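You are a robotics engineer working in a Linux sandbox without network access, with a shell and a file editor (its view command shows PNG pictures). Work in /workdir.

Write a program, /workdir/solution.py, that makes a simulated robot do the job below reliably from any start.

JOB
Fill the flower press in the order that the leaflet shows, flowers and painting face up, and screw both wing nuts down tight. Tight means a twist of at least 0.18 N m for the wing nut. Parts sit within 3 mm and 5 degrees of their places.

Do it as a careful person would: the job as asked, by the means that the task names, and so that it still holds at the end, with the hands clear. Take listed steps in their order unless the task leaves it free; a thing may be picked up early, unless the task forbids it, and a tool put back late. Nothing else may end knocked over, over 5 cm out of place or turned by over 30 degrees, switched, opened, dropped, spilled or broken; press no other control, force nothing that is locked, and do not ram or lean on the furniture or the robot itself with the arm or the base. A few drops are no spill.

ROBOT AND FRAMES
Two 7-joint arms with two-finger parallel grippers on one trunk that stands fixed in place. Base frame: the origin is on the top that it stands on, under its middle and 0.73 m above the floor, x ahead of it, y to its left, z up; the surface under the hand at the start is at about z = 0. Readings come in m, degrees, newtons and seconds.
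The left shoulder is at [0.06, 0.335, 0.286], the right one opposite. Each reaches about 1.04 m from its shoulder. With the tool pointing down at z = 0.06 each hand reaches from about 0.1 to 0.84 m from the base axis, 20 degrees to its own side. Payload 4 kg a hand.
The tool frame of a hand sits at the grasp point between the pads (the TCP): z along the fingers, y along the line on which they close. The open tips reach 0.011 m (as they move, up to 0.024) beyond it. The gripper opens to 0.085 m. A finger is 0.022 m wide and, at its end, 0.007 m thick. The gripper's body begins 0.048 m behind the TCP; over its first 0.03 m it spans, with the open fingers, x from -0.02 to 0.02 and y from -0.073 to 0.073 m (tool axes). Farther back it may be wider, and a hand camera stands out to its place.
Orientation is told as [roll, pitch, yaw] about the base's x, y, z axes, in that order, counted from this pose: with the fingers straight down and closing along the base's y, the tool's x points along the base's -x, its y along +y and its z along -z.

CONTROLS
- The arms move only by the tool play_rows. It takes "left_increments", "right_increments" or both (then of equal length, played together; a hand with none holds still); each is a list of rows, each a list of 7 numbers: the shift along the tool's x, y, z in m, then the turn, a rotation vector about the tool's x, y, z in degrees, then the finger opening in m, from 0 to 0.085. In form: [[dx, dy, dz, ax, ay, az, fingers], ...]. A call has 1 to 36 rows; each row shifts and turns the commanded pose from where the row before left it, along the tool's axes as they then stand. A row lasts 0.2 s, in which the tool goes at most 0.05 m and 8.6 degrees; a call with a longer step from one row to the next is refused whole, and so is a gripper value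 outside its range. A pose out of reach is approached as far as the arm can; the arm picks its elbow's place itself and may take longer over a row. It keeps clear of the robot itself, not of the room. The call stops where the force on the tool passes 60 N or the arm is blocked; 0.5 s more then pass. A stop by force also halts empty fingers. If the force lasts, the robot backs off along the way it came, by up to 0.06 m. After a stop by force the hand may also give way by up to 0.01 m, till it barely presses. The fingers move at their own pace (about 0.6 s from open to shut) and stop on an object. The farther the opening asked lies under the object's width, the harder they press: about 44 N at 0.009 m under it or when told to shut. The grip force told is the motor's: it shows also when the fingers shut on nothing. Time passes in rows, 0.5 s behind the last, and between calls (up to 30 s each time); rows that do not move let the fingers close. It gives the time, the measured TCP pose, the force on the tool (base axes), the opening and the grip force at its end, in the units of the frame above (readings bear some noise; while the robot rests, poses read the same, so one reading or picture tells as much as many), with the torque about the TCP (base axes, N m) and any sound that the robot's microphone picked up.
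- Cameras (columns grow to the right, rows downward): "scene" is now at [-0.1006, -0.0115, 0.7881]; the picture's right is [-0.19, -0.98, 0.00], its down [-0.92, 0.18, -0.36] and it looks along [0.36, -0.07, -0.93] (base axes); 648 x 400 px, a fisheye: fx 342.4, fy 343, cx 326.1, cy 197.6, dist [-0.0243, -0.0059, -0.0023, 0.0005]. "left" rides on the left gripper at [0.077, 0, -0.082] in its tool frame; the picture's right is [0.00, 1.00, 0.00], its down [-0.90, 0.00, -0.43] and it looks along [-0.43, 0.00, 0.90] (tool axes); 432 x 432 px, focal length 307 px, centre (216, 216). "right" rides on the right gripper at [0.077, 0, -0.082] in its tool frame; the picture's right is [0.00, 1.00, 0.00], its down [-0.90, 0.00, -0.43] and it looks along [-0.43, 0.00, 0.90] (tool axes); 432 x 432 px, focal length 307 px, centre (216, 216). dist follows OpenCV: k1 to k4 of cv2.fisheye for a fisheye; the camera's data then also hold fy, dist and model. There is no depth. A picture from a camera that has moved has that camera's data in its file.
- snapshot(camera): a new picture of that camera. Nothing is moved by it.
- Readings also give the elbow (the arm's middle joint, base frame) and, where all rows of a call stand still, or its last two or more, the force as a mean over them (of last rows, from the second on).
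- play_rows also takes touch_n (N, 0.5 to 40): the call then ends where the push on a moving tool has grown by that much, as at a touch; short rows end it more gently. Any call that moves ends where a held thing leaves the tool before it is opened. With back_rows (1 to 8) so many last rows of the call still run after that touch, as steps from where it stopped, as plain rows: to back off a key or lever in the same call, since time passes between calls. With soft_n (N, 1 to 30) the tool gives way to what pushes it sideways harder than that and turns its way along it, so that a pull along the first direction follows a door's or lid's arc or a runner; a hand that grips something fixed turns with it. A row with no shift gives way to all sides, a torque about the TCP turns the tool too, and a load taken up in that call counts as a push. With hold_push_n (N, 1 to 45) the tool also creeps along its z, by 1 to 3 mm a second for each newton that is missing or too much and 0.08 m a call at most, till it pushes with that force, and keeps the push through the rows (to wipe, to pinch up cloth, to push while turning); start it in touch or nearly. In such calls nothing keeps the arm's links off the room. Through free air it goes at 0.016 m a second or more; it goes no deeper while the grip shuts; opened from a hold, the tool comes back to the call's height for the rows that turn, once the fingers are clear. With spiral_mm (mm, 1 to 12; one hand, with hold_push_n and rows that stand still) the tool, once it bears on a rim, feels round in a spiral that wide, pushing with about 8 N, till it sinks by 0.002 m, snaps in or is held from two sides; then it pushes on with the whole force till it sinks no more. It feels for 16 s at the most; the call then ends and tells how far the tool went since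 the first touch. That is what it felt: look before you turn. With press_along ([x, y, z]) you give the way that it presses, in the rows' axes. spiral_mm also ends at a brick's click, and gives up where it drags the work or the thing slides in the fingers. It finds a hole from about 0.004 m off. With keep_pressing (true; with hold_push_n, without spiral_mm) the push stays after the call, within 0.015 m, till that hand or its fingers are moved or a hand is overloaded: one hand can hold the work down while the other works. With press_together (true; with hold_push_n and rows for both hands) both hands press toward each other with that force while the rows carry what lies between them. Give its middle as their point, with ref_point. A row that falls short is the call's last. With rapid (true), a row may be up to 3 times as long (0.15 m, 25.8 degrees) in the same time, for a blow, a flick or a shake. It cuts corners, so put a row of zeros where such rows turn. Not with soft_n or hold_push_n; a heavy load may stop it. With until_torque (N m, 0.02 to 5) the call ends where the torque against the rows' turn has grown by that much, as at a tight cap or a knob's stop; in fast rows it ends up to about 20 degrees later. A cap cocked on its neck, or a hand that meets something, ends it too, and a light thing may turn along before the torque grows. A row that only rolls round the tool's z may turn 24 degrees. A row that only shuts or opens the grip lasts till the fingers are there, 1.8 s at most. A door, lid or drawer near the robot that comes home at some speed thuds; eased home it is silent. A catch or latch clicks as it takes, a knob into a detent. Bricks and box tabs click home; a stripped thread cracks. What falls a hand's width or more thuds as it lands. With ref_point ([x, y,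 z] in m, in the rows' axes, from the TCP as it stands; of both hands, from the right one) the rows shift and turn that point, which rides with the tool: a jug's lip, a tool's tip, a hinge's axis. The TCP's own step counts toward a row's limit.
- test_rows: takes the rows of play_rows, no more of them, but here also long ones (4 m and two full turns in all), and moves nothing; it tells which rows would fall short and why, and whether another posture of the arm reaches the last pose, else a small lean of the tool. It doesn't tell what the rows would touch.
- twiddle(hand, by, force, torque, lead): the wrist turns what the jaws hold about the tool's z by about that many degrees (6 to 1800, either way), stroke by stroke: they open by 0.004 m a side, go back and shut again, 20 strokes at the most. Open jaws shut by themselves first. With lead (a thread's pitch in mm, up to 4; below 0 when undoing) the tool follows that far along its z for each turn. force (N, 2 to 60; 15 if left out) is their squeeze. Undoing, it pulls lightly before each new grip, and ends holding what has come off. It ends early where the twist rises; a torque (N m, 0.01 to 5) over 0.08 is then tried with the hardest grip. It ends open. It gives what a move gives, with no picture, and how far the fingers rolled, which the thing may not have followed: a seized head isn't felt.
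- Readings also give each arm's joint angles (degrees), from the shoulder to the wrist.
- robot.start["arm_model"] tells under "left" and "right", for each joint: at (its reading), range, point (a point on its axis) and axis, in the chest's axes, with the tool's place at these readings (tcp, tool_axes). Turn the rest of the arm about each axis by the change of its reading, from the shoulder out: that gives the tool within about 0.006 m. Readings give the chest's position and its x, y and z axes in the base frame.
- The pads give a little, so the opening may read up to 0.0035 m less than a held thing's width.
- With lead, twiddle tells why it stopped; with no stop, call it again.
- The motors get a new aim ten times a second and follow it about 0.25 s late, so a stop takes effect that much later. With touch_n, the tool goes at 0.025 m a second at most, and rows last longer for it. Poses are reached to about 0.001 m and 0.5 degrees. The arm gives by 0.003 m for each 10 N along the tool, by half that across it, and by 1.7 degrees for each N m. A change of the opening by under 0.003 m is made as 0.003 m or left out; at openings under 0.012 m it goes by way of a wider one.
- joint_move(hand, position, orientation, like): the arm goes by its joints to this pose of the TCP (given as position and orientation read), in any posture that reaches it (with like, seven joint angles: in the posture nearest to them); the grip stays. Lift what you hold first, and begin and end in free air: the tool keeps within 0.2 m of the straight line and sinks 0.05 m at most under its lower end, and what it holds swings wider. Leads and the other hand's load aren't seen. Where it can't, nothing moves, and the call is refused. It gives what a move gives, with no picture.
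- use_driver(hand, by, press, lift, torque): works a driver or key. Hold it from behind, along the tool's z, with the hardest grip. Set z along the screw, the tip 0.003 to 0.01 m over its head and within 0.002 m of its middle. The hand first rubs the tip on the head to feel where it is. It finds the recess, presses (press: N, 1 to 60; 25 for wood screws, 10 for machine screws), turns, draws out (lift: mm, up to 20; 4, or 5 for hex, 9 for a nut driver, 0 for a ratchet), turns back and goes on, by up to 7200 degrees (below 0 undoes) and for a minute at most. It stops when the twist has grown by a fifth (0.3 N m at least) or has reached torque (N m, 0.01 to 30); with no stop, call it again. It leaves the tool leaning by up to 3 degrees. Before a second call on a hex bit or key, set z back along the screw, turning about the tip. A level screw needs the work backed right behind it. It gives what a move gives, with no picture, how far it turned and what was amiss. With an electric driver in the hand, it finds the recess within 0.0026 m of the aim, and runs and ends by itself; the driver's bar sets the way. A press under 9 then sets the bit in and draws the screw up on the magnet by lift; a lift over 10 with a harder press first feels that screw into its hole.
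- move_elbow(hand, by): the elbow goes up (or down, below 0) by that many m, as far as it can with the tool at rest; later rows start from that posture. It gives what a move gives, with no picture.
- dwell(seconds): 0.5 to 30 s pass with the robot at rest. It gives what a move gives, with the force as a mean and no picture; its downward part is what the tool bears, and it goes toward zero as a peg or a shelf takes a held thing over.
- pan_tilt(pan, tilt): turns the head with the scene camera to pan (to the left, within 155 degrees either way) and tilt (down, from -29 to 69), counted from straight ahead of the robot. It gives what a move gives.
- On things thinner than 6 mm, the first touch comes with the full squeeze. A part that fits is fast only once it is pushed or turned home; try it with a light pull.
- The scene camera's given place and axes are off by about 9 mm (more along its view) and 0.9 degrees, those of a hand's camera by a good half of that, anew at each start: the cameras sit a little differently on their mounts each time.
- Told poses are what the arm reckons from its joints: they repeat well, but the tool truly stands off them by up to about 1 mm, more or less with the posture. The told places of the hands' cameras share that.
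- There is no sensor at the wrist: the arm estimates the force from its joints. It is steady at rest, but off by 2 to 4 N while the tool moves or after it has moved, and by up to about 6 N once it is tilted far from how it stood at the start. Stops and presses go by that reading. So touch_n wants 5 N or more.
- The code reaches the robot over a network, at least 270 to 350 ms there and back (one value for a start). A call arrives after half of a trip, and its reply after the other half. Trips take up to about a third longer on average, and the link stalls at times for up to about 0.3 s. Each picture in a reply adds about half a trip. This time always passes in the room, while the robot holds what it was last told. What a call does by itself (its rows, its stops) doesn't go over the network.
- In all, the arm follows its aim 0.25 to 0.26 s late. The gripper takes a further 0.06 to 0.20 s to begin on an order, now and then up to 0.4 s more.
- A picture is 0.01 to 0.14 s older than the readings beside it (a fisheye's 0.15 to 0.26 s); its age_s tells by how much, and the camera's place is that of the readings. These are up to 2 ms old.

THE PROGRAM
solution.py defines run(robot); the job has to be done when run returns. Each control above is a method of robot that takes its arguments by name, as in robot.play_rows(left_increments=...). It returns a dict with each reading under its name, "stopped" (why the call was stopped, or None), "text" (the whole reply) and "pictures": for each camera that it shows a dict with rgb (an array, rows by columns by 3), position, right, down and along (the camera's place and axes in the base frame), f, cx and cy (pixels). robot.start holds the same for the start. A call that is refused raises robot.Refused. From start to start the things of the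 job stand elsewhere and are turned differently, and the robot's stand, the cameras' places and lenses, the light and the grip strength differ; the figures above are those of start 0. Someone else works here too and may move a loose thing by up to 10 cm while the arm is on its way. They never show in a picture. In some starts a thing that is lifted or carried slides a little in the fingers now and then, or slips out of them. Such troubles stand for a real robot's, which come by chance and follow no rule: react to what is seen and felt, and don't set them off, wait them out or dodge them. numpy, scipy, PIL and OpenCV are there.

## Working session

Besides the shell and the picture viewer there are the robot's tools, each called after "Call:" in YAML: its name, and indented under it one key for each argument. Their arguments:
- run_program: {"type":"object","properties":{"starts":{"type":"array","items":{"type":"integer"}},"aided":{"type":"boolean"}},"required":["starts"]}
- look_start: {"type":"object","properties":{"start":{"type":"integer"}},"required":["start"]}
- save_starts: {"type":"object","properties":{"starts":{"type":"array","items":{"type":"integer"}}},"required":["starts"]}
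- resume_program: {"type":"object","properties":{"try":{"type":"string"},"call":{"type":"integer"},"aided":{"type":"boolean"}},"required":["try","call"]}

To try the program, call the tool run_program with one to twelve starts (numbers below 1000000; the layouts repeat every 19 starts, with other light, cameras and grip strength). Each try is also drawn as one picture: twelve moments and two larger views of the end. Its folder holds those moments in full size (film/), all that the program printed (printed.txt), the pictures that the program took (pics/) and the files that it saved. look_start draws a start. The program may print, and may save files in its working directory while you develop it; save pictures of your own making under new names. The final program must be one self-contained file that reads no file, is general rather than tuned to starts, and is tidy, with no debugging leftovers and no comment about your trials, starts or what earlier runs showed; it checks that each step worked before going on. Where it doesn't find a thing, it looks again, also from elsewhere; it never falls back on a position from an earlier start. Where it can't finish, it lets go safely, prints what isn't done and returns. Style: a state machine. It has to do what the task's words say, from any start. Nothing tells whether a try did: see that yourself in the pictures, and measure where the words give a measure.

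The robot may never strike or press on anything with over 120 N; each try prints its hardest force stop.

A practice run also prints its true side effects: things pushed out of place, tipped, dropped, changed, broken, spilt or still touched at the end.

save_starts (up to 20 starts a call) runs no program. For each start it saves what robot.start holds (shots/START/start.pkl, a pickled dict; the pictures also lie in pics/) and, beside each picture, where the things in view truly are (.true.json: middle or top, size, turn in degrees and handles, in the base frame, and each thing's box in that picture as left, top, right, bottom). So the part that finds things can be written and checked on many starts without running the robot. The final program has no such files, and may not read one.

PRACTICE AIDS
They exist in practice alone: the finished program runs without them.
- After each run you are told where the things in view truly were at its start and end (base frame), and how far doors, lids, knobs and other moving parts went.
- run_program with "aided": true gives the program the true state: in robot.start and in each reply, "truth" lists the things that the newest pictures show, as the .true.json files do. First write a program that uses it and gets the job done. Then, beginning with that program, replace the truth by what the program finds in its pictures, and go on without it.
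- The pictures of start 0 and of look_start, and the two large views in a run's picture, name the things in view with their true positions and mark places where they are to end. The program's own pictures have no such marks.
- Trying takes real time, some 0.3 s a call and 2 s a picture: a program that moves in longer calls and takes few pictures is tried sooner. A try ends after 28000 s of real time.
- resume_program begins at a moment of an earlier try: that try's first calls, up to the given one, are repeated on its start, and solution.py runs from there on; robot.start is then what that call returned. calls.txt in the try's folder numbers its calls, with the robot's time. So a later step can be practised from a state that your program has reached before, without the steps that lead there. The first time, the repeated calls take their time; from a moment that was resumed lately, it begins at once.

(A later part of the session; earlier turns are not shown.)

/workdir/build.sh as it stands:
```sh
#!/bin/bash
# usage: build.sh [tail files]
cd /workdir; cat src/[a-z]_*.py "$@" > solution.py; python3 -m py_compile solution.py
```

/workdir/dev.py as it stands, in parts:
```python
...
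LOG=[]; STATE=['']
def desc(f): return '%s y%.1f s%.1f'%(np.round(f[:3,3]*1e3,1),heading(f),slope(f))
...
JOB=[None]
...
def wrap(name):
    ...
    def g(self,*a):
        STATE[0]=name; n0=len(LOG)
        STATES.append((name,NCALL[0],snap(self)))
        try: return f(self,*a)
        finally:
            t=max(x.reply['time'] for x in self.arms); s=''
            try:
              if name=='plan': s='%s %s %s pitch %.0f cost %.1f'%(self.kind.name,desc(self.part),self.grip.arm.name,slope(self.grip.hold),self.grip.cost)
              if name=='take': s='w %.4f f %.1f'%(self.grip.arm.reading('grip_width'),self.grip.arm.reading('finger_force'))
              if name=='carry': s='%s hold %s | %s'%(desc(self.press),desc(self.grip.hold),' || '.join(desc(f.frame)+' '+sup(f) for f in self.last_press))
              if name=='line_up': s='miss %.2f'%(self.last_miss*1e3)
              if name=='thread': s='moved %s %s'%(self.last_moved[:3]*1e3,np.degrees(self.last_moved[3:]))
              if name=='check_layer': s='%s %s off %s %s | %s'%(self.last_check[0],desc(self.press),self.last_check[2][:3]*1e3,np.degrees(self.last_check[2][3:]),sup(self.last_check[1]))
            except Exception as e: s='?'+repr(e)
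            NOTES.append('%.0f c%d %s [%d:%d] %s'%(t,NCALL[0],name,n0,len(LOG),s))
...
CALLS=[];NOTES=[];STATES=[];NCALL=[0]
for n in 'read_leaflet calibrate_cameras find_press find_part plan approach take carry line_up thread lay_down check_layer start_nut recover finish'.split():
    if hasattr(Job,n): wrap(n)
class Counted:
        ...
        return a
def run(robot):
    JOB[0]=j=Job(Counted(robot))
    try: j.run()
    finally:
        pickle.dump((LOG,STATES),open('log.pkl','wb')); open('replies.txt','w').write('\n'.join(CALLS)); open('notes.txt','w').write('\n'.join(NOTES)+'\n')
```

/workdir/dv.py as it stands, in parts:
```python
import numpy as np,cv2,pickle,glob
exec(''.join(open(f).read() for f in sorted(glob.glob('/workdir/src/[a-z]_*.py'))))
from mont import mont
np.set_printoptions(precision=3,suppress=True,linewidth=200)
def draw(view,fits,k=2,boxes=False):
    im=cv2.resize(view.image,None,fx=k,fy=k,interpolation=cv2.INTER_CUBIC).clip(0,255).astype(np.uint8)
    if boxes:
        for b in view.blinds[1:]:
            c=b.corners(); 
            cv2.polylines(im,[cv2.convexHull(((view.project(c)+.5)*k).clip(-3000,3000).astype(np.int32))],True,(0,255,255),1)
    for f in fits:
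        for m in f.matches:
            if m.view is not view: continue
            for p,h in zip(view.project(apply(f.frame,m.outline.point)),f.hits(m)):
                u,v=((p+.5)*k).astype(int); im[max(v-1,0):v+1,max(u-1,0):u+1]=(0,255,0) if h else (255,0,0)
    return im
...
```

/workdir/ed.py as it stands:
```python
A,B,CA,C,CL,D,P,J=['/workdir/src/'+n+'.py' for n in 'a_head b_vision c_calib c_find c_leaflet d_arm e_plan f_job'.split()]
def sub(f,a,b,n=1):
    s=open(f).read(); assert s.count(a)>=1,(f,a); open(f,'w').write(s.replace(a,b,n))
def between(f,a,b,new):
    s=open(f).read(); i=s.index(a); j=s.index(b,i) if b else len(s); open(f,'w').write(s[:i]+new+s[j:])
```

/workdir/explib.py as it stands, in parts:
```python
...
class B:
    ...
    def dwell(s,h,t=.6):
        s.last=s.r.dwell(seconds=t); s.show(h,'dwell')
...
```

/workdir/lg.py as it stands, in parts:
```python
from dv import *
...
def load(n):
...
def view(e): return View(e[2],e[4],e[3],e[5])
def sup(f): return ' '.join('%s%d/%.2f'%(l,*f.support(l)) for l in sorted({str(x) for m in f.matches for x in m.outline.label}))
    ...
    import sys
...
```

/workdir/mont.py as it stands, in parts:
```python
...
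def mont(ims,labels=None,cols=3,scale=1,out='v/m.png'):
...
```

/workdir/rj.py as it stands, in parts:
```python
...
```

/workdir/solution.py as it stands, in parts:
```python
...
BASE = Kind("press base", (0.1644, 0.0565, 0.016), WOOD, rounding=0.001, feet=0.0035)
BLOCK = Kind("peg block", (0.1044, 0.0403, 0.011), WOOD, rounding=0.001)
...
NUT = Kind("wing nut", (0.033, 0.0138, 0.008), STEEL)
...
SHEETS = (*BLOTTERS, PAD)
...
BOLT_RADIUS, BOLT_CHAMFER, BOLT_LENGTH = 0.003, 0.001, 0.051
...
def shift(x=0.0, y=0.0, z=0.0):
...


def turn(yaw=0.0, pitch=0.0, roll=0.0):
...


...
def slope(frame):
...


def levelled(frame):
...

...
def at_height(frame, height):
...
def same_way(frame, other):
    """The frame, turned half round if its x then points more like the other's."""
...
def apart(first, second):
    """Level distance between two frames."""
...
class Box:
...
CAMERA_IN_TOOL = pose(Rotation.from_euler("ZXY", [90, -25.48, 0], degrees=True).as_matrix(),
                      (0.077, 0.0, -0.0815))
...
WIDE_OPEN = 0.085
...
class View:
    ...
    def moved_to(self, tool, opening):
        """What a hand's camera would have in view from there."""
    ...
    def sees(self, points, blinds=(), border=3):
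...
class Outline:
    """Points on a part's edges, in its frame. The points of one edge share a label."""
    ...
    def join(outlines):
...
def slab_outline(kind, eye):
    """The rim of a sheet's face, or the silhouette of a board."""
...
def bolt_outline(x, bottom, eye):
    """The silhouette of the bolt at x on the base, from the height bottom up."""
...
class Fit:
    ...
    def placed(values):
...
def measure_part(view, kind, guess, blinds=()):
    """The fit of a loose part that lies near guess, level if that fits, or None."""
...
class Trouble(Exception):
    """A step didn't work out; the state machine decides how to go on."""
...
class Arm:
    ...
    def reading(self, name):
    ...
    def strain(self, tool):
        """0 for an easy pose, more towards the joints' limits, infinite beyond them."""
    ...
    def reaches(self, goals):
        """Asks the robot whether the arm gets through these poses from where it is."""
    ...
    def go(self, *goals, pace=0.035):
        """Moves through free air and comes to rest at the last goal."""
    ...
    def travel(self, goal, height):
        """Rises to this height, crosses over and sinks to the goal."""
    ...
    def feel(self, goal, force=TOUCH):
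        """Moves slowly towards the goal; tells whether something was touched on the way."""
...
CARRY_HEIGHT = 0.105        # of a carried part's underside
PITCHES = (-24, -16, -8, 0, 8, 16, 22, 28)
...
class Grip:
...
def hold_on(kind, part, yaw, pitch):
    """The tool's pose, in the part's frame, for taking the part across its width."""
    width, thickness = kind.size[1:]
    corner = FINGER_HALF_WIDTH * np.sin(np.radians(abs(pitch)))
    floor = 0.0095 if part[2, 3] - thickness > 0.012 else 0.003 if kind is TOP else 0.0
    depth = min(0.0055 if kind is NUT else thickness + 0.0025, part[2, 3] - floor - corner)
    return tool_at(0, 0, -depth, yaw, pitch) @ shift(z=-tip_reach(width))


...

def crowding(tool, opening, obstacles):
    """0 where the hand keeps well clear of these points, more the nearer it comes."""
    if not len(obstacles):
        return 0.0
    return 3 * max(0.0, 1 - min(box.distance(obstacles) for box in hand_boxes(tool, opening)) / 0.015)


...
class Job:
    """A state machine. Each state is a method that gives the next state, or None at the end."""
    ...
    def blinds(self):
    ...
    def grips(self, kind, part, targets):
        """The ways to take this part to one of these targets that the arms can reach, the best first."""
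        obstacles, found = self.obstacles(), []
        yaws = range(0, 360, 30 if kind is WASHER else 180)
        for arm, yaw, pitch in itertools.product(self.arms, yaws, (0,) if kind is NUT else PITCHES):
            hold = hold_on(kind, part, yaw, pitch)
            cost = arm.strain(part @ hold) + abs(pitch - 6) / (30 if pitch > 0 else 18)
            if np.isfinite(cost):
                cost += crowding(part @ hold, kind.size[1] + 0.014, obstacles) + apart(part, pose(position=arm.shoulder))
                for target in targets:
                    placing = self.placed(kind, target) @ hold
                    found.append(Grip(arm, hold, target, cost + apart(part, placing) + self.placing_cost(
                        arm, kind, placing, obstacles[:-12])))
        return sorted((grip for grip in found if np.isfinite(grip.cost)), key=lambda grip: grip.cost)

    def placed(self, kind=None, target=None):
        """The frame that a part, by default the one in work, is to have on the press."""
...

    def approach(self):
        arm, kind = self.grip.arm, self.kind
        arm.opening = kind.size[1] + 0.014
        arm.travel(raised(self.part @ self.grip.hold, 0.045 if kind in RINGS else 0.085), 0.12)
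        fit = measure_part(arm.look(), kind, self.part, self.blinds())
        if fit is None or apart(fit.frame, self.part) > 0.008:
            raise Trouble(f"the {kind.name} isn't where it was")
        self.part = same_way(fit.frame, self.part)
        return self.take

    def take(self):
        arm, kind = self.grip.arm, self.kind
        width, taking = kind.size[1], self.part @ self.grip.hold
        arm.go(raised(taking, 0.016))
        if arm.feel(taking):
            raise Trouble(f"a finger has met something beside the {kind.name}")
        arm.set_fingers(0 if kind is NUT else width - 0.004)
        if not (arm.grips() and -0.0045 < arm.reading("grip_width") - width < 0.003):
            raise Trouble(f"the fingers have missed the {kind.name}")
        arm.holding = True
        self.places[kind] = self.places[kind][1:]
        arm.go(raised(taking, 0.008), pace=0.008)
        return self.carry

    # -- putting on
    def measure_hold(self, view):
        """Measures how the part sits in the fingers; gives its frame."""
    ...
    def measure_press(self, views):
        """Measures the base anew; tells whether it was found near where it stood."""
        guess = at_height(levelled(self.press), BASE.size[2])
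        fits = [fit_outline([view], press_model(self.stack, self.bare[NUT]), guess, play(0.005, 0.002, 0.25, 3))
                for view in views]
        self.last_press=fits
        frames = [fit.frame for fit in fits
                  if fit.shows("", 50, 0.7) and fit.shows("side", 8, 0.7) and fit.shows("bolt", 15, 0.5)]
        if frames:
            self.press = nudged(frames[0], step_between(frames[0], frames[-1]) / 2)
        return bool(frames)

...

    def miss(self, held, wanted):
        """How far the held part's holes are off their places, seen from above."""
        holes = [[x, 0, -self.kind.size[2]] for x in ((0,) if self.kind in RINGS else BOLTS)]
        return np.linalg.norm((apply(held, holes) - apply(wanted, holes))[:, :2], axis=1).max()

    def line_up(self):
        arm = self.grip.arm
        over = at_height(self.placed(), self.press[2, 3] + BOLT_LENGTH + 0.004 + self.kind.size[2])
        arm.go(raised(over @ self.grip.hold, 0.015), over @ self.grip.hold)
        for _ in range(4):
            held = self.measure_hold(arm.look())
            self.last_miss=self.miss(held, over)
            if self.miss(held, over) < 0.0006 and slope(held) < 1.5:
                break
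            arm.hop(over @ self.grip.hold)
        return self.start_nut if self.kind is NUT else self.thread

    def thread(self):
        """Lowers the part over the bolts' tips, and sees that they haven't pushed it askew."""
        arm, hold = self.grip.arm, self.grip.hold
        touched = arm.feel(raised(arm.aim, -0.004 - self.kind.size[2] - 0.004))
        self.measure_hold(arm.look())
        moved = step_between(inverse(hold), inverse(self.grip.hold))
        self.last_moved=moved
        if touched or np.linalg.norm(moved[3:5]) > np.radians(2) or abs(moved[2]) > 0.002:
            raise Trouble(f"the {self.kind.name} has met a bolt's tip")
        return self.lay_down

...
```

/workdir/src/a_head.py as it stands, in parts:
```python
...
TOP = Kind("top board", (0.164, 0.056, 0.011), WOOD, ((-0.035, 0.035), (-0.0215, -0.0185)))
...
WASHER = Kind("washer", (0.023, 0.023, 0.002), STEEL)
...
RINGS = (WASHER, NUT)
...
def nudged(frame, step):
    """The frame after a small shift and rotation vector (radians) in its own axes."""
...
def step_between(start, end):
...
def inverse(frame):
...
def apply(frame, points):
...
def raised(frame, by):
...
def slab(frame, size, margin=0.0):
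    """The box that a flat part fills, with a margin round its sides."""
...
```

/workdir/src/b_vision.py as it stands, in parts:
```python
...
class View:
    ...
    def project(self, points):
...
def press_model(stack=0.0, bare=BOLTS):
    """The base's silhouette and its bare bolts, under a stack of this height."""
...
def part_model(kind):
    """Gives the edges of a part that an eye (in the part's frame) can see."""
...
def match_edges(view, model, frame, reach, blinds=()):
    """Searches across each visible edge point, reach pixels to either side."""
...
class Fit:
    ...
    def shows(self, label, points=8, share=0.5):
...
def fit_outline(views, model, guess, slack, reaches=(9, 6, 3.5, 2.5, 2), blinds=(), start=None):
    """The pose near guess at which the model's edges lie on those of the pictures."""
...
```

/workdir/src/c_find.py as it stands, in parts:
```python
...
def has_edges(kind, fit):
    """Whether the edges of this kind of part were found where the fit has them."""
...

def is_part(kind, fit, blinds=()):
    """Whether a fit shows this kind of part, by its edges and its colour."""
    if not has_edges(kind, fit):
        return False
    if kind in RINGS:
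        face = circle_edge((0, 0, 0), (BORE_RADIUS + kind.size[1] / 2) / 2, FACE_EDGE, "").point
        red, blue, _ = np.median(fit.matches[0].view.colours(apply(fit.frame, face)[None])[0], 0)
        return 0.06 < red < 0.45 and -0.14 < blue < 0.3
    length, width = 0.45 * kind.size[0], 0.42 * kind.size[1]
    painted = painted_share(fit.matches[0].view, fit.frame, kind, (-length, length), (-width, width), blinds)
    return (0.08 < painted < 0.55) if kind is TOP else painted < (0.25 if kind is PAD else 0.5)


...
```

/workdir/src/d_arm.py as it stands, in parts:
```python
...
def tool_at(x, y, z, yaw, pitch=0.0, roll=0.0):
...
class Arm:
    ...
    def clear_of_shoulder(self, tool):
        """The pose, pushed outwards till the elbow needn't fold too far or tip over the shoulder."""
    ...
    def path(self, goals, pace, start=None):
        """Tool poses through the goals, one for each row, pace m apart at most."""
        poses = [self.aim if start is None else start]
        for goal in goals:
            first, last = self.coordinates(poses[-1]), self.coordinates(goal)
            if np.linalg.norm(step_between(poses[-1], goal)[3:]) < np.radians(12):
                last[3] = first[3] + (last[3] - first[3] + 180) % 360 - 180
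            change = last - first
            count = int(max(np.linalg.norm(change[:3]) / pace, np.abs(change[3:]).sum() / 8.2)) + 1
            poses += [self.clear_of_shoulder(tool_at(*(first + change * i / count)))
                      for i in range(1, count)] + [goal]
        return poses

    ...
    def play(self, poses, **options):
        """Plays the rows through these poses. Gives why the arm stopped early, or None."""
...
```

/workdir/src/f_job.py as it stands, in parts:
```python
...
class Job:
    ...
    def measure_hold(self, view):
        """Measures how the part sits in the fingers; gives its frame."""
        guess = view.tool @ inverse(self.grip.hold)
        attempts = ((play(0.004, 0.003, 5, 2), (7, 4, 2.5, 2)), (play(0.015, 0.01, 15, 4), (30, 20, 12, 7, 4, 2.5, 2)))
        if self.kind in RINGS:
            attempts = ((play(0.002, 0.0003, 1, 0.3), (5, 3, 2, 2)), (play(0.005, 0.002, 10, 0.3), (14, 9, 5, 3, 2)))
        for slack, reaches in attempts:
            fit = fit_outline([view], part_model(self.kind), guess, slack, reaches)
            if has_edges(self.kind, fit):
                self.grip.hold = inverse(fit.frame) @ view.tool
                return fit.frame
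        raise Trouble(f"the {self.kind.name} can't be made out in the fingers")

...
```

View /workdir/v/m.png

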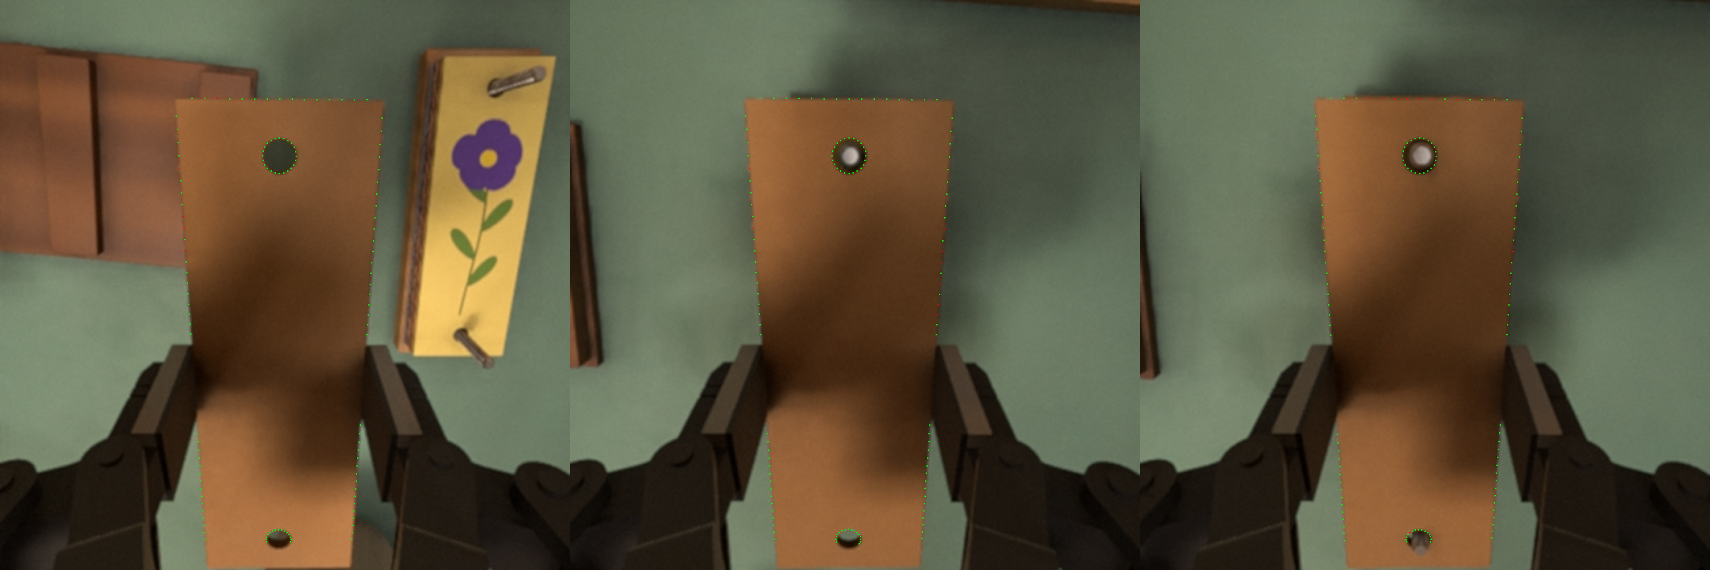

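```bash
cd /workdir; python3 - <<'E'
from ed import *
sub(D,'''            poses += [self.clear_of_shoulder(tool_at(*(first + change * i / count)))
                      for i in range(1, count)] + [goal]
''','''            way = [self.clear_of_shoulder(tool_at(*(first + change * i / count))) for i in range(1, count)]
            for tool in (*way, goal):
                before, step = poses[-1], step_between(poses[-1], tool)
                parts = int(np.linalg.norm(step[:3]) / (1.3 * pace)) + 1
                poses += [nudged(before, step * i / parts) for i in range(1, parts)] + [tool]
''')
sub(C,'''def is_part(kind''','''def shows_held(kind, fit):
    """Whether enough of a part in the fingers was found to tell how it sits."""
    if kind in RINGS:
        return has_edges(kind, fit)
    return fit.shows("", 40, 0.65) and (fit.shows("hole", 12, 0.6) or fit.shows("end", 6, 0.6))


def is_part(kind''')
sub(J,"            if has_edges(self.kind, fit):","            if shows_held(self.kind, fit):")
E
./build.sh dev.py; cat > nt.sh <<'E'
#!/bin/bash
# compact notes
grep -v "${2:-find_part\|approach\|lay_down}" /workdir/runs/$1/notes.txt | sed 's/bolt/b/g; s/side/s/g; s/end/e/g' | cut -c1-${3:-150}
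E
chmod +x nt.sh
```

```text
(no output)
```

Call:
run_program:
  starts: [8,1]

```text
start 8: the program ran to its end; ended at 536 s after 306 calls; force stops 0; side effects: press washer1 is still touched; picture: runs/013_start8/film.png
truly, at the start (base frame, m): flower press base middle [0.279, -0.013, 0.034], turned 10.0 degrees; daisy blotter middle [0.27, 0.2, 0.018], turned 5.0 degrees; corrugated pad middle [0.32, -0.254, 0.018], turned -3.0 degrees; fern blotter middle [0.256, 0.359, 0.018], turned 5.0 degrees; corrugated pad middle [0.316, -0.334, 0.018], turned -3.0 degrees; pansy blotter middle [0.277, 0.12, 0.018], turned 5.0 degrees; corrugated pad middle [0.311, -0.414, 0.018], turned -3.0 degrees; poppy blotter middle [0.263, 0.28, 0.018], turned 5.0 degrees; corrugated pad middle [0.306, -0.494, 0.018], turned -3.0 degrees; painted top board middle [0.435, -0.064, 0.006], turned 97.0 degrees; steel washer middle [0.435, 0.166, 0.022], turned 109.0 degrees; steel washer middle [0.481, -0.262, 0.022], turned 72.0 degrees; wing nut middle [0.416, 0.223, 0.03], turned 109.0 degrees; wing nut middle [0.463, -0.319, 0.03], turned 72.0 degrees; peg block middle [0.426, 0.194, 0.013], turned -71.0 degrees; peg block middle [0.472, -0.291, 0.013], turned -108.0 degrees
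truly, at the end (base frame, m): flower press base middle [0.279, -0.013, 0.034], turned 10.0 degrees; corrugated pad middle [0.279, -0.012, 0.034], turned -169.0 degrees; pansy blotter middle [0.28, -0.012, 0.031], turned 10.0 degrees; corrugated pad middle [0.279, -0.012, 0.028], turned -170.0 degrees; corrugated pad middle [0.28, -0.012, 0.021], turned -170.0 degrees; painted top board middle [0.28, -0.013, 0.049], turned 10.0 degrees; steel washer middle [0.339, 0.0, 0.068], turned -71.0 degrees; peg block middle [0.426, 0.194, 0.013], turned -71.0 degrees; leaflet middle [0.596, 0.022, 0.133], turned -88.0 degrees; drying rest middle [0.267, 0.24, 0.008], turned -85.0 degrees; peg block middle [0.472, -0.291, 0.013], turned -108.0 degrees; teal painting smock middle [0.499, 0.783, 0.024], its own corners (two of the hem, then the upper outer ends) [[0.512, 0.879, 0.005], [0.587, 0.697, 0.003], [0.523, 0.74, 0.008], [0.444, 0.778, 0.003]], the middle of its top edge [0.564, 0.807, 0.001], 20% lying open; drying rest middle [0.313, -0.374, 0.008], turned -93.0 degrees
thread: the washer has met a bolt's tip

start 1: the program ran to its end; ended at 187 s after 88 calls; force stops 0; side effects: press pad2 is still touched; picture: runs/013_start1/film.png
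truly, at the start (base frame, m): flower press base middle [0.209, 0.277, 0.034], turned -157.0 degrees; daisy blotter middle [0.259, 0.472, 0.018], turned 15.0 degrees; corrugated pad middle [0.241, 0.071, 0.018], turned -18.0 degrees; fern blotter middle [0.219, 0.627, 0.018], turned 15.0 degrees; corrugated pad middle [0.216, -0.005, 0.018], turned -18.0 degrees; pansy blotter middle [0.279, 0.395, 0.018], turned 15.0 degrees; corrugated pad middle [0.192, -0.081, 0.018], turned -18.0 degrees; poppy blotter middle [0.239, 0.55, 0.018], turned 15.0 degrees; corrugated pad middle [0.168, -0.157, 0.018], turned -18.0 degrees; painted top board middle [0.425, 0.205, 0.006], turned 98.0 degrees; steel washer middle [0.451, 0.398, 0.022], turned 88.0 degrees; steel washer middle [0.44, -0.032, 0.022], turned 67.0 degrees; wing nut middle [0.454, 0.458, 0.03], turned 88.0 degrees; wing nut middle [0.417, -0.088, 0.03], turned 67.0 degrees; peg block middle [0.428, -0.06, 0.013], turned -113.0 degrees; drying rest middle [0.204, -0.043, 0.008], turned -108.0 degrees
truly, at the end (base frame, m): flower press base middle [0.209, 0.277, 0.034], turned -157.0 degrees; daisy blotter middle [0.209, 0.277, 0.018], turned 23.0 degrees; corrugated pad middle [0.241, 0.071, 0.018], turned -18.0 degrees; fern blotter middle [0.219, 0.627, 0.018], turned 15.0 degrees; corrugated pad middle [0.216, -0.005, 0.018], turned -18.0 degrees; pansy blotter middle [0.279, 0.395, 0.018], turned 15.0 degrees; corrugated pad middle [0.215, 0.186, 0.131], turned 23.0 degrees; poppy blotter middle [0.239, 0.55, 0.018], turned 15.0 degrees; corrugated pad middle [0.168, -0.157, 0.018], turned -18.0 degrees; wing nut middle [0.417, -0.088, 0.03], turned 67.0 degrees; drying rest middle [0.204,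 -0.043, 0.008], turned -108.0 degrees; drying rest middle [0.249, 0.511, 0.008], turned -75.0 degrees; peg block middle [0.428, -0.06, 0.013], turned -113.0 degrees; leaflet middle [0.635, 0.209, 0.133], turned -91.0 degrees
carry: the press isn't where it was
```

```bash
cd /workdir; ./nt.sh 013_start8 zzz 330| tail -17; ./nt.sh 013_start1 zzz 300| tail -3; python3 - <<'E'
from lg import *
L,S=load('013_start8'); M,_=load('013_start1')
ims=[x[2]['rgb'] for x in L[-11:]]+[M[-1][2]['rgb']]
mont(ims,[x[0] for x in L[-11:]]+['s1'],4,1)
E
```

```text
451 c260 find_part [78:79] 
460 c263 plan [79:79] top board [436.3 -63.   11.9] y97.0 s0.0 left pitch 8 cost 3.2
466 c265 approach [79:80] 
474 c269 take [80:80] w 0.0559 f 17.2
482 c275 carry [80:82] [279.  -12.7  15.7] y10.0 s0.1 hold [ 2.6 -0.3 11.7] y-180.0 s8.3 | [279.2 -12.2  15.4] y10.0 s0.0 b+35/0.86 b-35/0.74 e-2/1.00 s-5/0.80 || [279.  -12.7  15.7] y10.0 s0.1 b+35/0.83 b-35/0.83 e+1/1.00 e-2/1.00 s+53/1.00
487 c279 line_up [82:84] miss 0.38
489 c281 thread [84:85] moved [ 0.    0.01 -0.15] [0.06 0.18 0.02]
494 c284 lay_down [85:85] 
494 c285 check_layer [85:86] 0 [279.  -12.7  15.7] y10.0 s0.1 off [ 0.18 -0.36 -0.6 ] [-0.    0.08 -0.26] | e+17/1.00 e-17/1.00 s+53/1.00 s-53/1.00
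504 c289 find_part [86:87] 
504 c290 plan [87:87] washer [ 482.4 -261.9   23.1] y72.6 s0.0 right pitch 8 cost 0.8
513 c292 approach [87:88] 
520 c296 take [88:88] w 0.0218 f 17.5
530 c302 carry [88:90] [279.6 -11.8  16.7] y10.3 s0.2 hold [ 1.3  0.9 19. ] y-150.0 s8.6 | [281.3 -11.8  16.7] y10.0 s0.1 b+21/0.76 e+17/1.00 s+3/0.67 s-2/0.00 || [279.6 -11.8  16.7] y10.3 s0.2 b+21/0.76 b-21/0.71 s+53/1.00
533 c304 line_up [90:91] miss 0.35
535 c306 thread [91:92] moved [-0.04  0.04  0.07] [ 0.36 -0.57  0.  ]
535 c306 recover [92:92] 
180 c81 take [26:26] w 0.0499 f 18.1
186 c88 carry [26:27] [208.8 277.6  16.1] y23.0 s0.1 hold [ 2.2  0.1 14.6] y-180.0 s8.1 | [209.2 278.4  15.9] y23.2 s0.2 b+69/0.65 b-44/0.86 e+17/1.00 e-1/1.00 s-2/1.00
186 c88 recover [27:27] 
```

View /workdir/v/m.png

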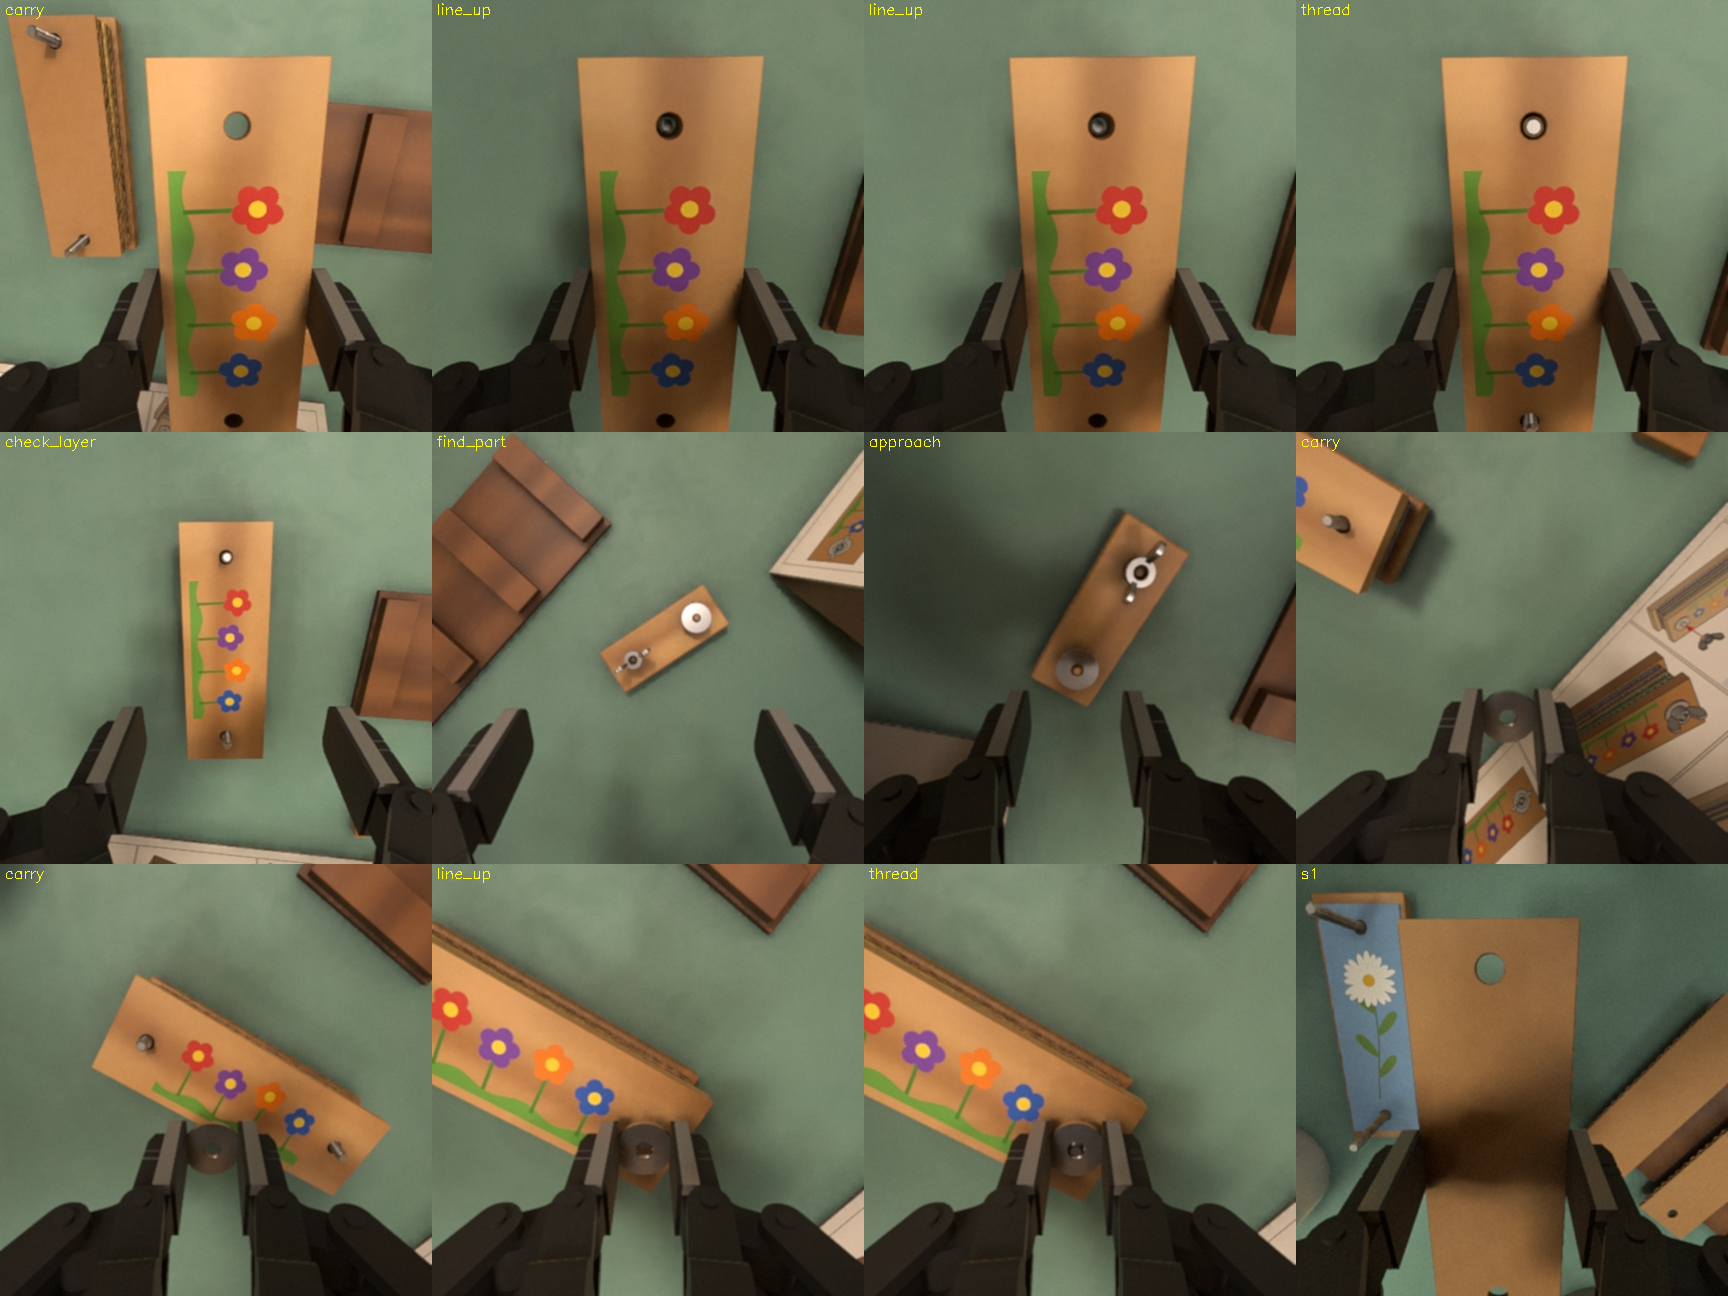

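```bash
cd /workdir; python3 rj.py 013_start8 right 296 306 position,orientation,force; cat > t20.py <<'E'
from lg import *
L,S=load('013_start8')
ims=[]
pr=S[-1][2]['press']
for x in L[-4:]:
    v=view(x); e=x[6]
    f=fit_outline([v],part_model(WASHER),v.tool@inverse(e['grip'][1]),play(0.002, 0.0003, 1, .3), (5,3,2,2))
    print(x[0],desc(f),sup(f),(inverse(v.tool)@f.frame)[:3,3]*1e3)
    g=fit_outline([v],part_model(TOP),raised(pr,.039),play(0.003, 0.002, .3, 2), (5,3,2,2),blinds=[slab(f.frame,WASHER.size,.002)])
    print('   top',desc(g),sup(g))
    p=Fit(pr,[match_edges(v,press_model(.039),pr,2)])
    im=draw(v,[f,p],6); 
    for c in (f.frame[:3,3],apply(pr,[.062,0,.051])):
        u,w=(v.project(c)*6).astype(int); ims.append(np.pad(im,((200,200),(200,200),(0,0)))[w:w+400,u:u+400])
mont(ims,['']*8,4,1)
E
python3 t20.py
```

```text
296 take  {n: 4} 519.6 [0.4817 -0.2585 0.0499] [0.3 8.0 102.9] [0.6 3.0 0.4]
297 carry test_rows {n: 26}     every row is in reach
298 carry test_rows {n: 26}     every row is in reach
299 carry  {n: 31} 527.5 [0.4551 -0.0074 0.1261] [0.0 8.3 -49.7] [-1.3 1.8 1.8]
301 carry  {n: 8} 530.5 [0.2693 -0.0262 0.1259] [-0.2 8.0 -49.8] [-1.7 4.0 2.2]
303 line_up  {n: 6} 533.1 [0.3414 -0.0014 0.0928] [0.5 8.6 -49.7] [-0.8 2.7 0.8]
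305 thread  {n: 3, 'touch_n': 6.0} 535.1 [0.3415 -0.0009 0.0868] [0.4 8.6 -49.7] [-0.6 3.2 0.5] stopped in row 3 (right hand): the force on the tool changed by as much as was asked; the commanded pose now lies on the row's line, as far along as t
carry [453.9  -6.9 107.2] yaw -79.9 slope 0.1 sup 0.73 bore24/0.67 rim24/0.79 [-1.152 -0.316 19.059]
   top [280.2 -13.3  53.6] yaw 10.2 slope 0.1 sup 0.91 end+17/1.00 hole+24/0.75 side+15/1.00 side-10/1.00
carry [268.1 -25.7 107.1] yaw -79.9 slope 0.7 sup 0.73 bore24/0.62 rim24/0.83 [-1.275 -0.24  19.004]
   top [280. -12.  55.] yaw 10.1 slope 0.2 sup 0.91 end+9/1.00 end-17/1.00 hole+24/0.83 hole-24/0.75 side+53/0.94 side-17/1.00
line_up [340.3  -0.7  74.2] yaw -79.8 slope 0.2 sup 0.81 bore24/0.71 rim24/0.92 [-1.274 -0.348 18.981]
   top [280.4 -12.6  53.9] yaw 10.1 slope 0.2 sup 0.99 end+3/1.00 side+43/0.98 side-24/1.00
thread [340.5  -0.4  68. ] yaw -79.8 slope 0.8 sup 0.67 bore24/0.62 rim24/0.71 [-1.253 -0.292 18.911]
   top [280.5 -12.8  53.9] yaw 10.1 slope 0.1 sup 0.99 end+8/1.00 side+41/0.98 side-23/1.00
```

View /workdir/v/m.png

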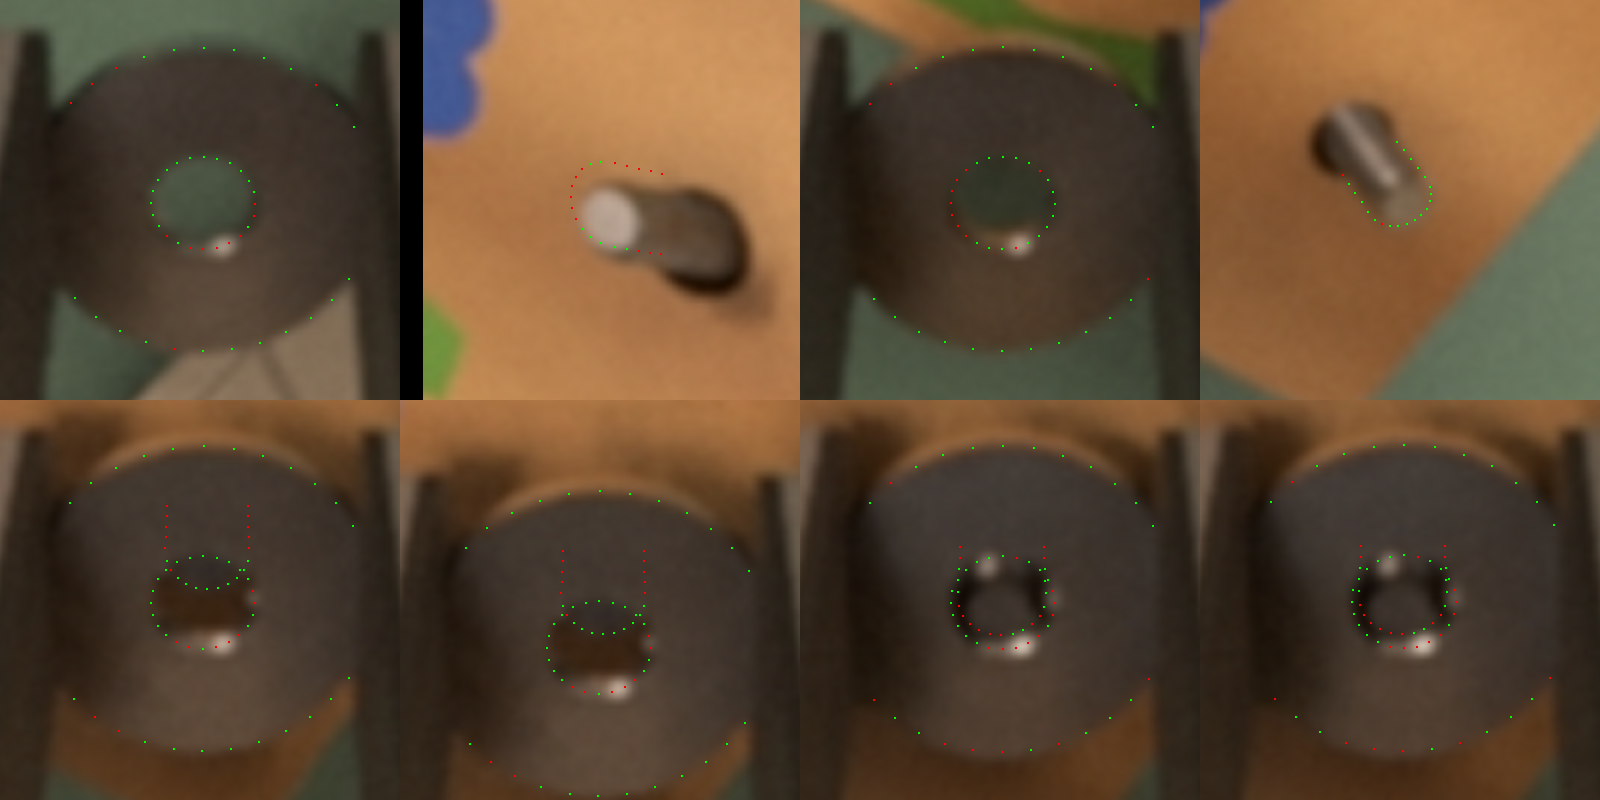

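```bash
cd /workdir; python3 - <<'E'
from ed import *
sub(P,'''    depth = min(0.0055 if kind is NUT else thickness + 0.0025, part[2, 3] - floor - corner)
''','''    depth = min({WASHER: 0.0038, NUT: 0.0055}.get(kind, thickness + 0.0025), part[2, 3] - floor - corner)
''')
sub(P,'''def crowding(''','''def camera_over(tool, place):
    """The tool pose, shifted level till its camera stands over this x, y."""
    return shift(*(place[:2] - (tool @ CAMERA_IN_TOOL)[:2, 3])) @ tool


def bolt_looks(arm, tool, tip):
    """Pairs of poses, turned like the tool, that show a bolt's tip from opposite sides; the best first."""
    def cost(look):
        view = arm.view.moved_to(look, arm.opening)
        ring = Box(look, (-0.018, -0.012, 0.0), (0.018, 0.012, 0.03))
        return arm.strain(look) if view.sees(tip[None], [ring], border=25)[0] else np.inf

    pairs = []
    for yaw, away in itertools.product(range(0, 180, 30), (0.055, 0.04)):
        aside = levelled(tool)[:3, :3] @ apply(turn(yaw), [0, away, 0])
        pair = [arm.clear_of_shoulder(camera_over(tool, tip + side * aside)) for side in (1, -1)]
        askew = np.linalg.norm(np.mean([(look @ CAMERA_IN_TOOL)[:2, 3] for look in pair], 0) - tip[:2])
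        pairs.append((sum(map(cost, pair)) / 4 + 60 * askew - 20 * apart(*pair) + min(yaw, 180 - yaw) / 300, pair))
    return [sorted(pair, key=lambda look: apart(look, arm.aim))
            for cost, pair in sorted(pairs, key=lambda pair: pair[0]) if np.isfinite(cost)]


def crowding(''')
sub(J,'''        for arm, yaw, pitch in itertools.product(self.arms, yaws, (0,) if kind is NUT else PITCHES):
            hold = hold_on(kind, part, yaw, pitch)
            cost = arm.strain(part @ hold) + abs(pitch - 6) / (30 if pitch > 0 else 18)
''','''        pitches = {WASHER: PITCHES[3:], NUT: (0,)}.get(kind, PITCHES)
        for arm, yaw, pitch in itertools.product(self.arms, yaws, pitches):
            hold = hold_on(kind, part, yaw, pitch)
            cost = arm.strain(part @ hold) + abs(pitch - (14 if kind is WASHER else 6)) / (30 if pitch > 0 else 18)
            if kind in RINGS and np.isfinite(cost):
                above = camera_over(raised(part @ hold, 0.07), part[:3, 3])
                cost += min(arm.strain(above), 3) / 2 + crowding(above, WIDE_OPEN, obstacles)
''')
between(J,'    def approach','    def take','''    def approach(self):
        arm, kind = self.grip.arm, self.kind
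        arm.opening = kind.size[1] + 0.014
        tool = raised(self.part @ self.grip.hold, 0.07 if kind in RINGS else 0.085)
        arm.travel(arm.clear_of_shoulder(camera_over(tool, self.part[:3, 3])) if kind in RINGS else tool, 0.12)
        fit = measure_part(arm.look(), kind, self.part, self.blinds())
        if fit is None or apart(fit.frame, self.part) > 0.008:
            raise Trouble(f"the {kind.name} isn't where it was")
        self.part = same_way(fit.frame, self.part)
        return self.take

''')
sub(J,'''        arm.go(raised(taking, 0.016))
        if arm.feel(taking):
            raise Trouble(f"a finger has met something beside the {kind.name}")
''','''        from_above = arm.view
        arm.go(at_height(taking, min(arm.aim[2, 3], taking[2, 3] + 0.07)), raised(taking, 0.016))
        if arm.feel(taking):
            raise Trouble(f"a finger has met something beside the {kind.name}")
        if kind in RINGS:
            # A second view tells how deep the ring will sit in the fingers.
            fit = fit_outline([from_above, arm.look()], part_model(kind), self.part,
                              play(0.002, 0.002, 0.3, 0.3), (5, 3, 2, 2))
            self.last_press=[fit]
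            if not has_edges(kind, fit):
                raise Trouble(f"the {kind.name} isn't between the fingers")
            self.grip.hold = inverse(fit.frame) @ arm.aim
''')
sub(J,"        return self.carry\n","        return self.carry_ring if kind in RINGS else self.carry\n")
sub(J,'''                  if fit.shows("", 50, 0.7) and fit.shows("side", 8, 0.7) and fit.shows("bolt", 15, 0.5)]
''','''                  if fit.shows("", 50, 0.65) and sum(fit.shows(label, 15) for label in ("side", "bolt+", "bolt-")) > 1]
''')
sub(J,'''    def miss(self''','''    def carry_ring(self):
        """Brings a washer or nut to the press and measures its bolt's tip from two sides."""
        arm, x = self.grip.arm, self.grip.target[0, 3]
        tool = at_height(self.placed(), CARRY_HEIGHT) @ self.grip.hold
        looks = next((pair for pair in bolt_looks(arm, tool, apply(self.press, [x, 0, BOLT_LENGTH]))[:6]
                      if arm.reaches(pair)), None)
        if looks is None:
            raise Trouble("the bolt can't be looked at")
        views = []
        for look in looks:
            arm.travel(look, look[2, 3])
            views.append(arm.look())
            views[-1].blinds.append(slab(self.measure_hold(views[-1]), self.kind.size, 0.002))
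        board = fit_outline(views, lambda eye: Outline.join(slab_outline(TOP, eye)), raised(self.press, self.stack),
                            play(0.005, 0.002, 0.3, 3))
        bolt = fit_outline(views, lambda eye: Outline.join(bolt_outline(0, self.stack + 0.005, eye)),
                           board.frame @ shift(x, 0, -self.stack), play(0.0015, 0.0015, 0.05, 0.05), (4.5, 3, 2, 2))
        self.last_press=[board,bolt]
        if not (board.shows("", 40, 0.6) and bolt.shows("", 25, 0.5)):
            raise Trouble("the press isn't where it was")
        self.press = bolt.frame @ shift(-x)
        return self.line_up

    def miss(self''')
sub(J,"        touched = arm.feel(raised(arm.aim, -0.004 - self.kind.size[2] - 0.004))","        touched = arm.feel(raised(arm.aim, -0.004 - self.kind.size[2] - (0.001 if self.kind is WASHER else 0.004)))")
sub(J,"            if self.miss(held, over) < 0.0006 and slope(held) < 1.5:","            if self.miss(held, over) < (0.00035 if self.kind in RINGS else 0.0006) and slope(held) < 1.5:")

sub('dev.py',"take carry line_up","take carry carry_ring line_up")
sub('dev.py',"if name=='carry':","if name in('carry','carry_ring'):")
sub('dev.py',"self.grip.arm.reading('finger_force'))","self.grip.arm.reading('finger_force'))+(' '+desc(self.last_press[0].frame)+' '+sup(self.last_press[0]) if self.kind in RINGS else '')")
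between('dev.py','def run(robot):',None,'''RESUME=None
def restore(j,name,e):
    K={k.name:k for k in (*SHEETS,TOP,BASE,BLOCK,*RINGS)}
    j.leaflet,j.press,j.stack,j.part=e['leaflet'],e['press'],e['stack'],e['part']
    j.steps=[K[n] for n in e['steps']]; j.places={K[n]:v for n,v in e['places'].items()}
    for a,s in zip(j.arms,e['arms']):
        a.mount,a.table,a.opening,a.holding,a.parked,_=s; a.look()
    if e['grip']: j.grip=Grip(j.arms[e['grip'][0]=='right'],e['grip'][1],e['grip'][2],0)
    for k,v in e['extra'].items(): setattr(j,k,{K[n]:w for n,w in v.items()} if k=='bare' else v)
    j.read_leaflet=getattr(j,name)
def run(robot):
    c=Counted(robot)
    if RESUME:
        NCALL[0]=RESUME[1]; c.start=c.dwell(seconds=.5)
    JOB[0]=j=Job(c)
    if RESUME: restore(j,RESUME[0],RESUME[2])
    try: j.run()
    finally:
        pickle.dump((LOG,STATES),open('log.pkl','wb')); open('replies.txt','w').write('\\n'.join(CALLS)); open('notes.txt','w').write('\\n'.join(NOTES)+'\\n')
''')
E
cat > rs.py <<'E'
# usage: rs.py RUN CALL STATE [tails]  -> builds solution.py that resumes there
import sys,pickle,os,base64
L,S=pickle.load(open(f'runs/{sys.argv[1]}/log.pkl','rb'))
st=[s for s in S if s[1]==int(sys.argv[2])]
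pick=[s for s in st if s[0]==sys.argv[3]] or st
s=(sys.argv[3],)+pick[-1][1:]
open('rs_tail.py','w').write('\nimport base64\nRESUME=pickle.loads(base64.b64decode(%r))\n'%base64.b64encode(pickle.dumps(s)))
os.system('./build.sh dev.py rs_tail.py '+' '.join(sys.argv[4:]))
print([x[0] for x in st])
E
sed -n 283,287p runs/013_start8/calls.txt; python3 rs.py 013_start8 285 find_part
```

```text
283 492.5 s play_rows
284 494.4 s play_rows
285 494.7 s snapshot
286 500.5 s play_rows
287 500.9 s test_rows
['find_part']
```

Call:
resume_program:
  try: "013_start8"
  call: 285

```text
start 8: the program ran to its end; ended at 593 s after 57 calls; force stops 0; side effects: press washer1 is still touched; picture: runs/014_start8/film.png
truly, at the start (base frame, m): flower press base middle [0.279, -0.013, 0.034], turned 10.0 degrees; daisy blotter middle [0.27, 0.2, 0.018], turned 5.0 degrees; corrugated pad middle [0.32, -0.254, 0.018], turned -3.0 degrees; fern blotter middle [0.256, 0.359, 0.018], turned 5.0 degrees; corrugated pad middle [0.316, -0.334, 0.018], turned -3.0 degrees; pansy blotter middle [0.277, 0.12, 0.018], turned 5.0 degrees; corrugated pad middle [0.311, -0.414, 0.018], turned -3.0 degrees; poppy blotter middle [0.263, 0.28, 0.018], turned 5.0 degrees; corrugated pad middle [0.306, -0.494, 0.018], turned -3.0 degrees; painted top board middle [0.435, -0.064, 0.006], turned 97.0 degrees; steel washer middle [0.435, 0.166, 0.022], turned 109.0 degrees; steel washer middle [0.481, -0.262, 0.022], turned 72.0 degrees; wing nut middle [0.416, 0.223, 0.03], turned 109.0 degrees; wing nut middle [0.463, -0.319, 0.03], turned 72.0 degrees; peg block middle [0.426, 0.194, 0.013], turned -71.0 degrees; peg block middle [0.472, -0.291, 0.013], turned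 -108.0 degrees
truly, at the end (base frame, m): flower press base middle [0.279, -0.013, 0.034], turned 10.0 degrees; corrugated pad middle [0.279, -0.012, 0.028], turned -170.0 degrees; corrugated pad middle [0.279, -0.012, 0.021], turned -170.0 degrees; painted top board middle [0.28, -0.013, 0.049], turned 10.0 degrees; steel washer middle [0.34, -0.002, 0.055], turned 69.0 degrees; steel washer middle [0.219, -0.024, 0.071], turned -118.0 degrees; wing nut middle [0.463, -0.319, 0.03], turned 72.0 degrees; drying rest middle [0.267, 0.24, 0.008], turned -85.0 degrees; peg block middle [0.426, 0.194, 0.013], turned -71.0 degrees; teal painting smock middle [0.499, 0.783, 0.024], its own corners (two of the hem, then the upper outer ends) [[0.512, 0.879, 0.005], [0.587, 0.697, 0.003], [0.523, 0.74, 0.008], [0.444, 0.778, 0.003]], the middle of its top edge [0.564, 0.807, 0.001], 20% lying open; drying rest middle [0.313, -0.374, 0.008], turned -93.0 degrees; leaflet middle [0.596, 0.022, 0.133], turned -88.0 degrees; peg block middle [0.472, -0.29, 0.013], turned -108.0 degrees
line_up: the washer can't be made out in the fingers
```

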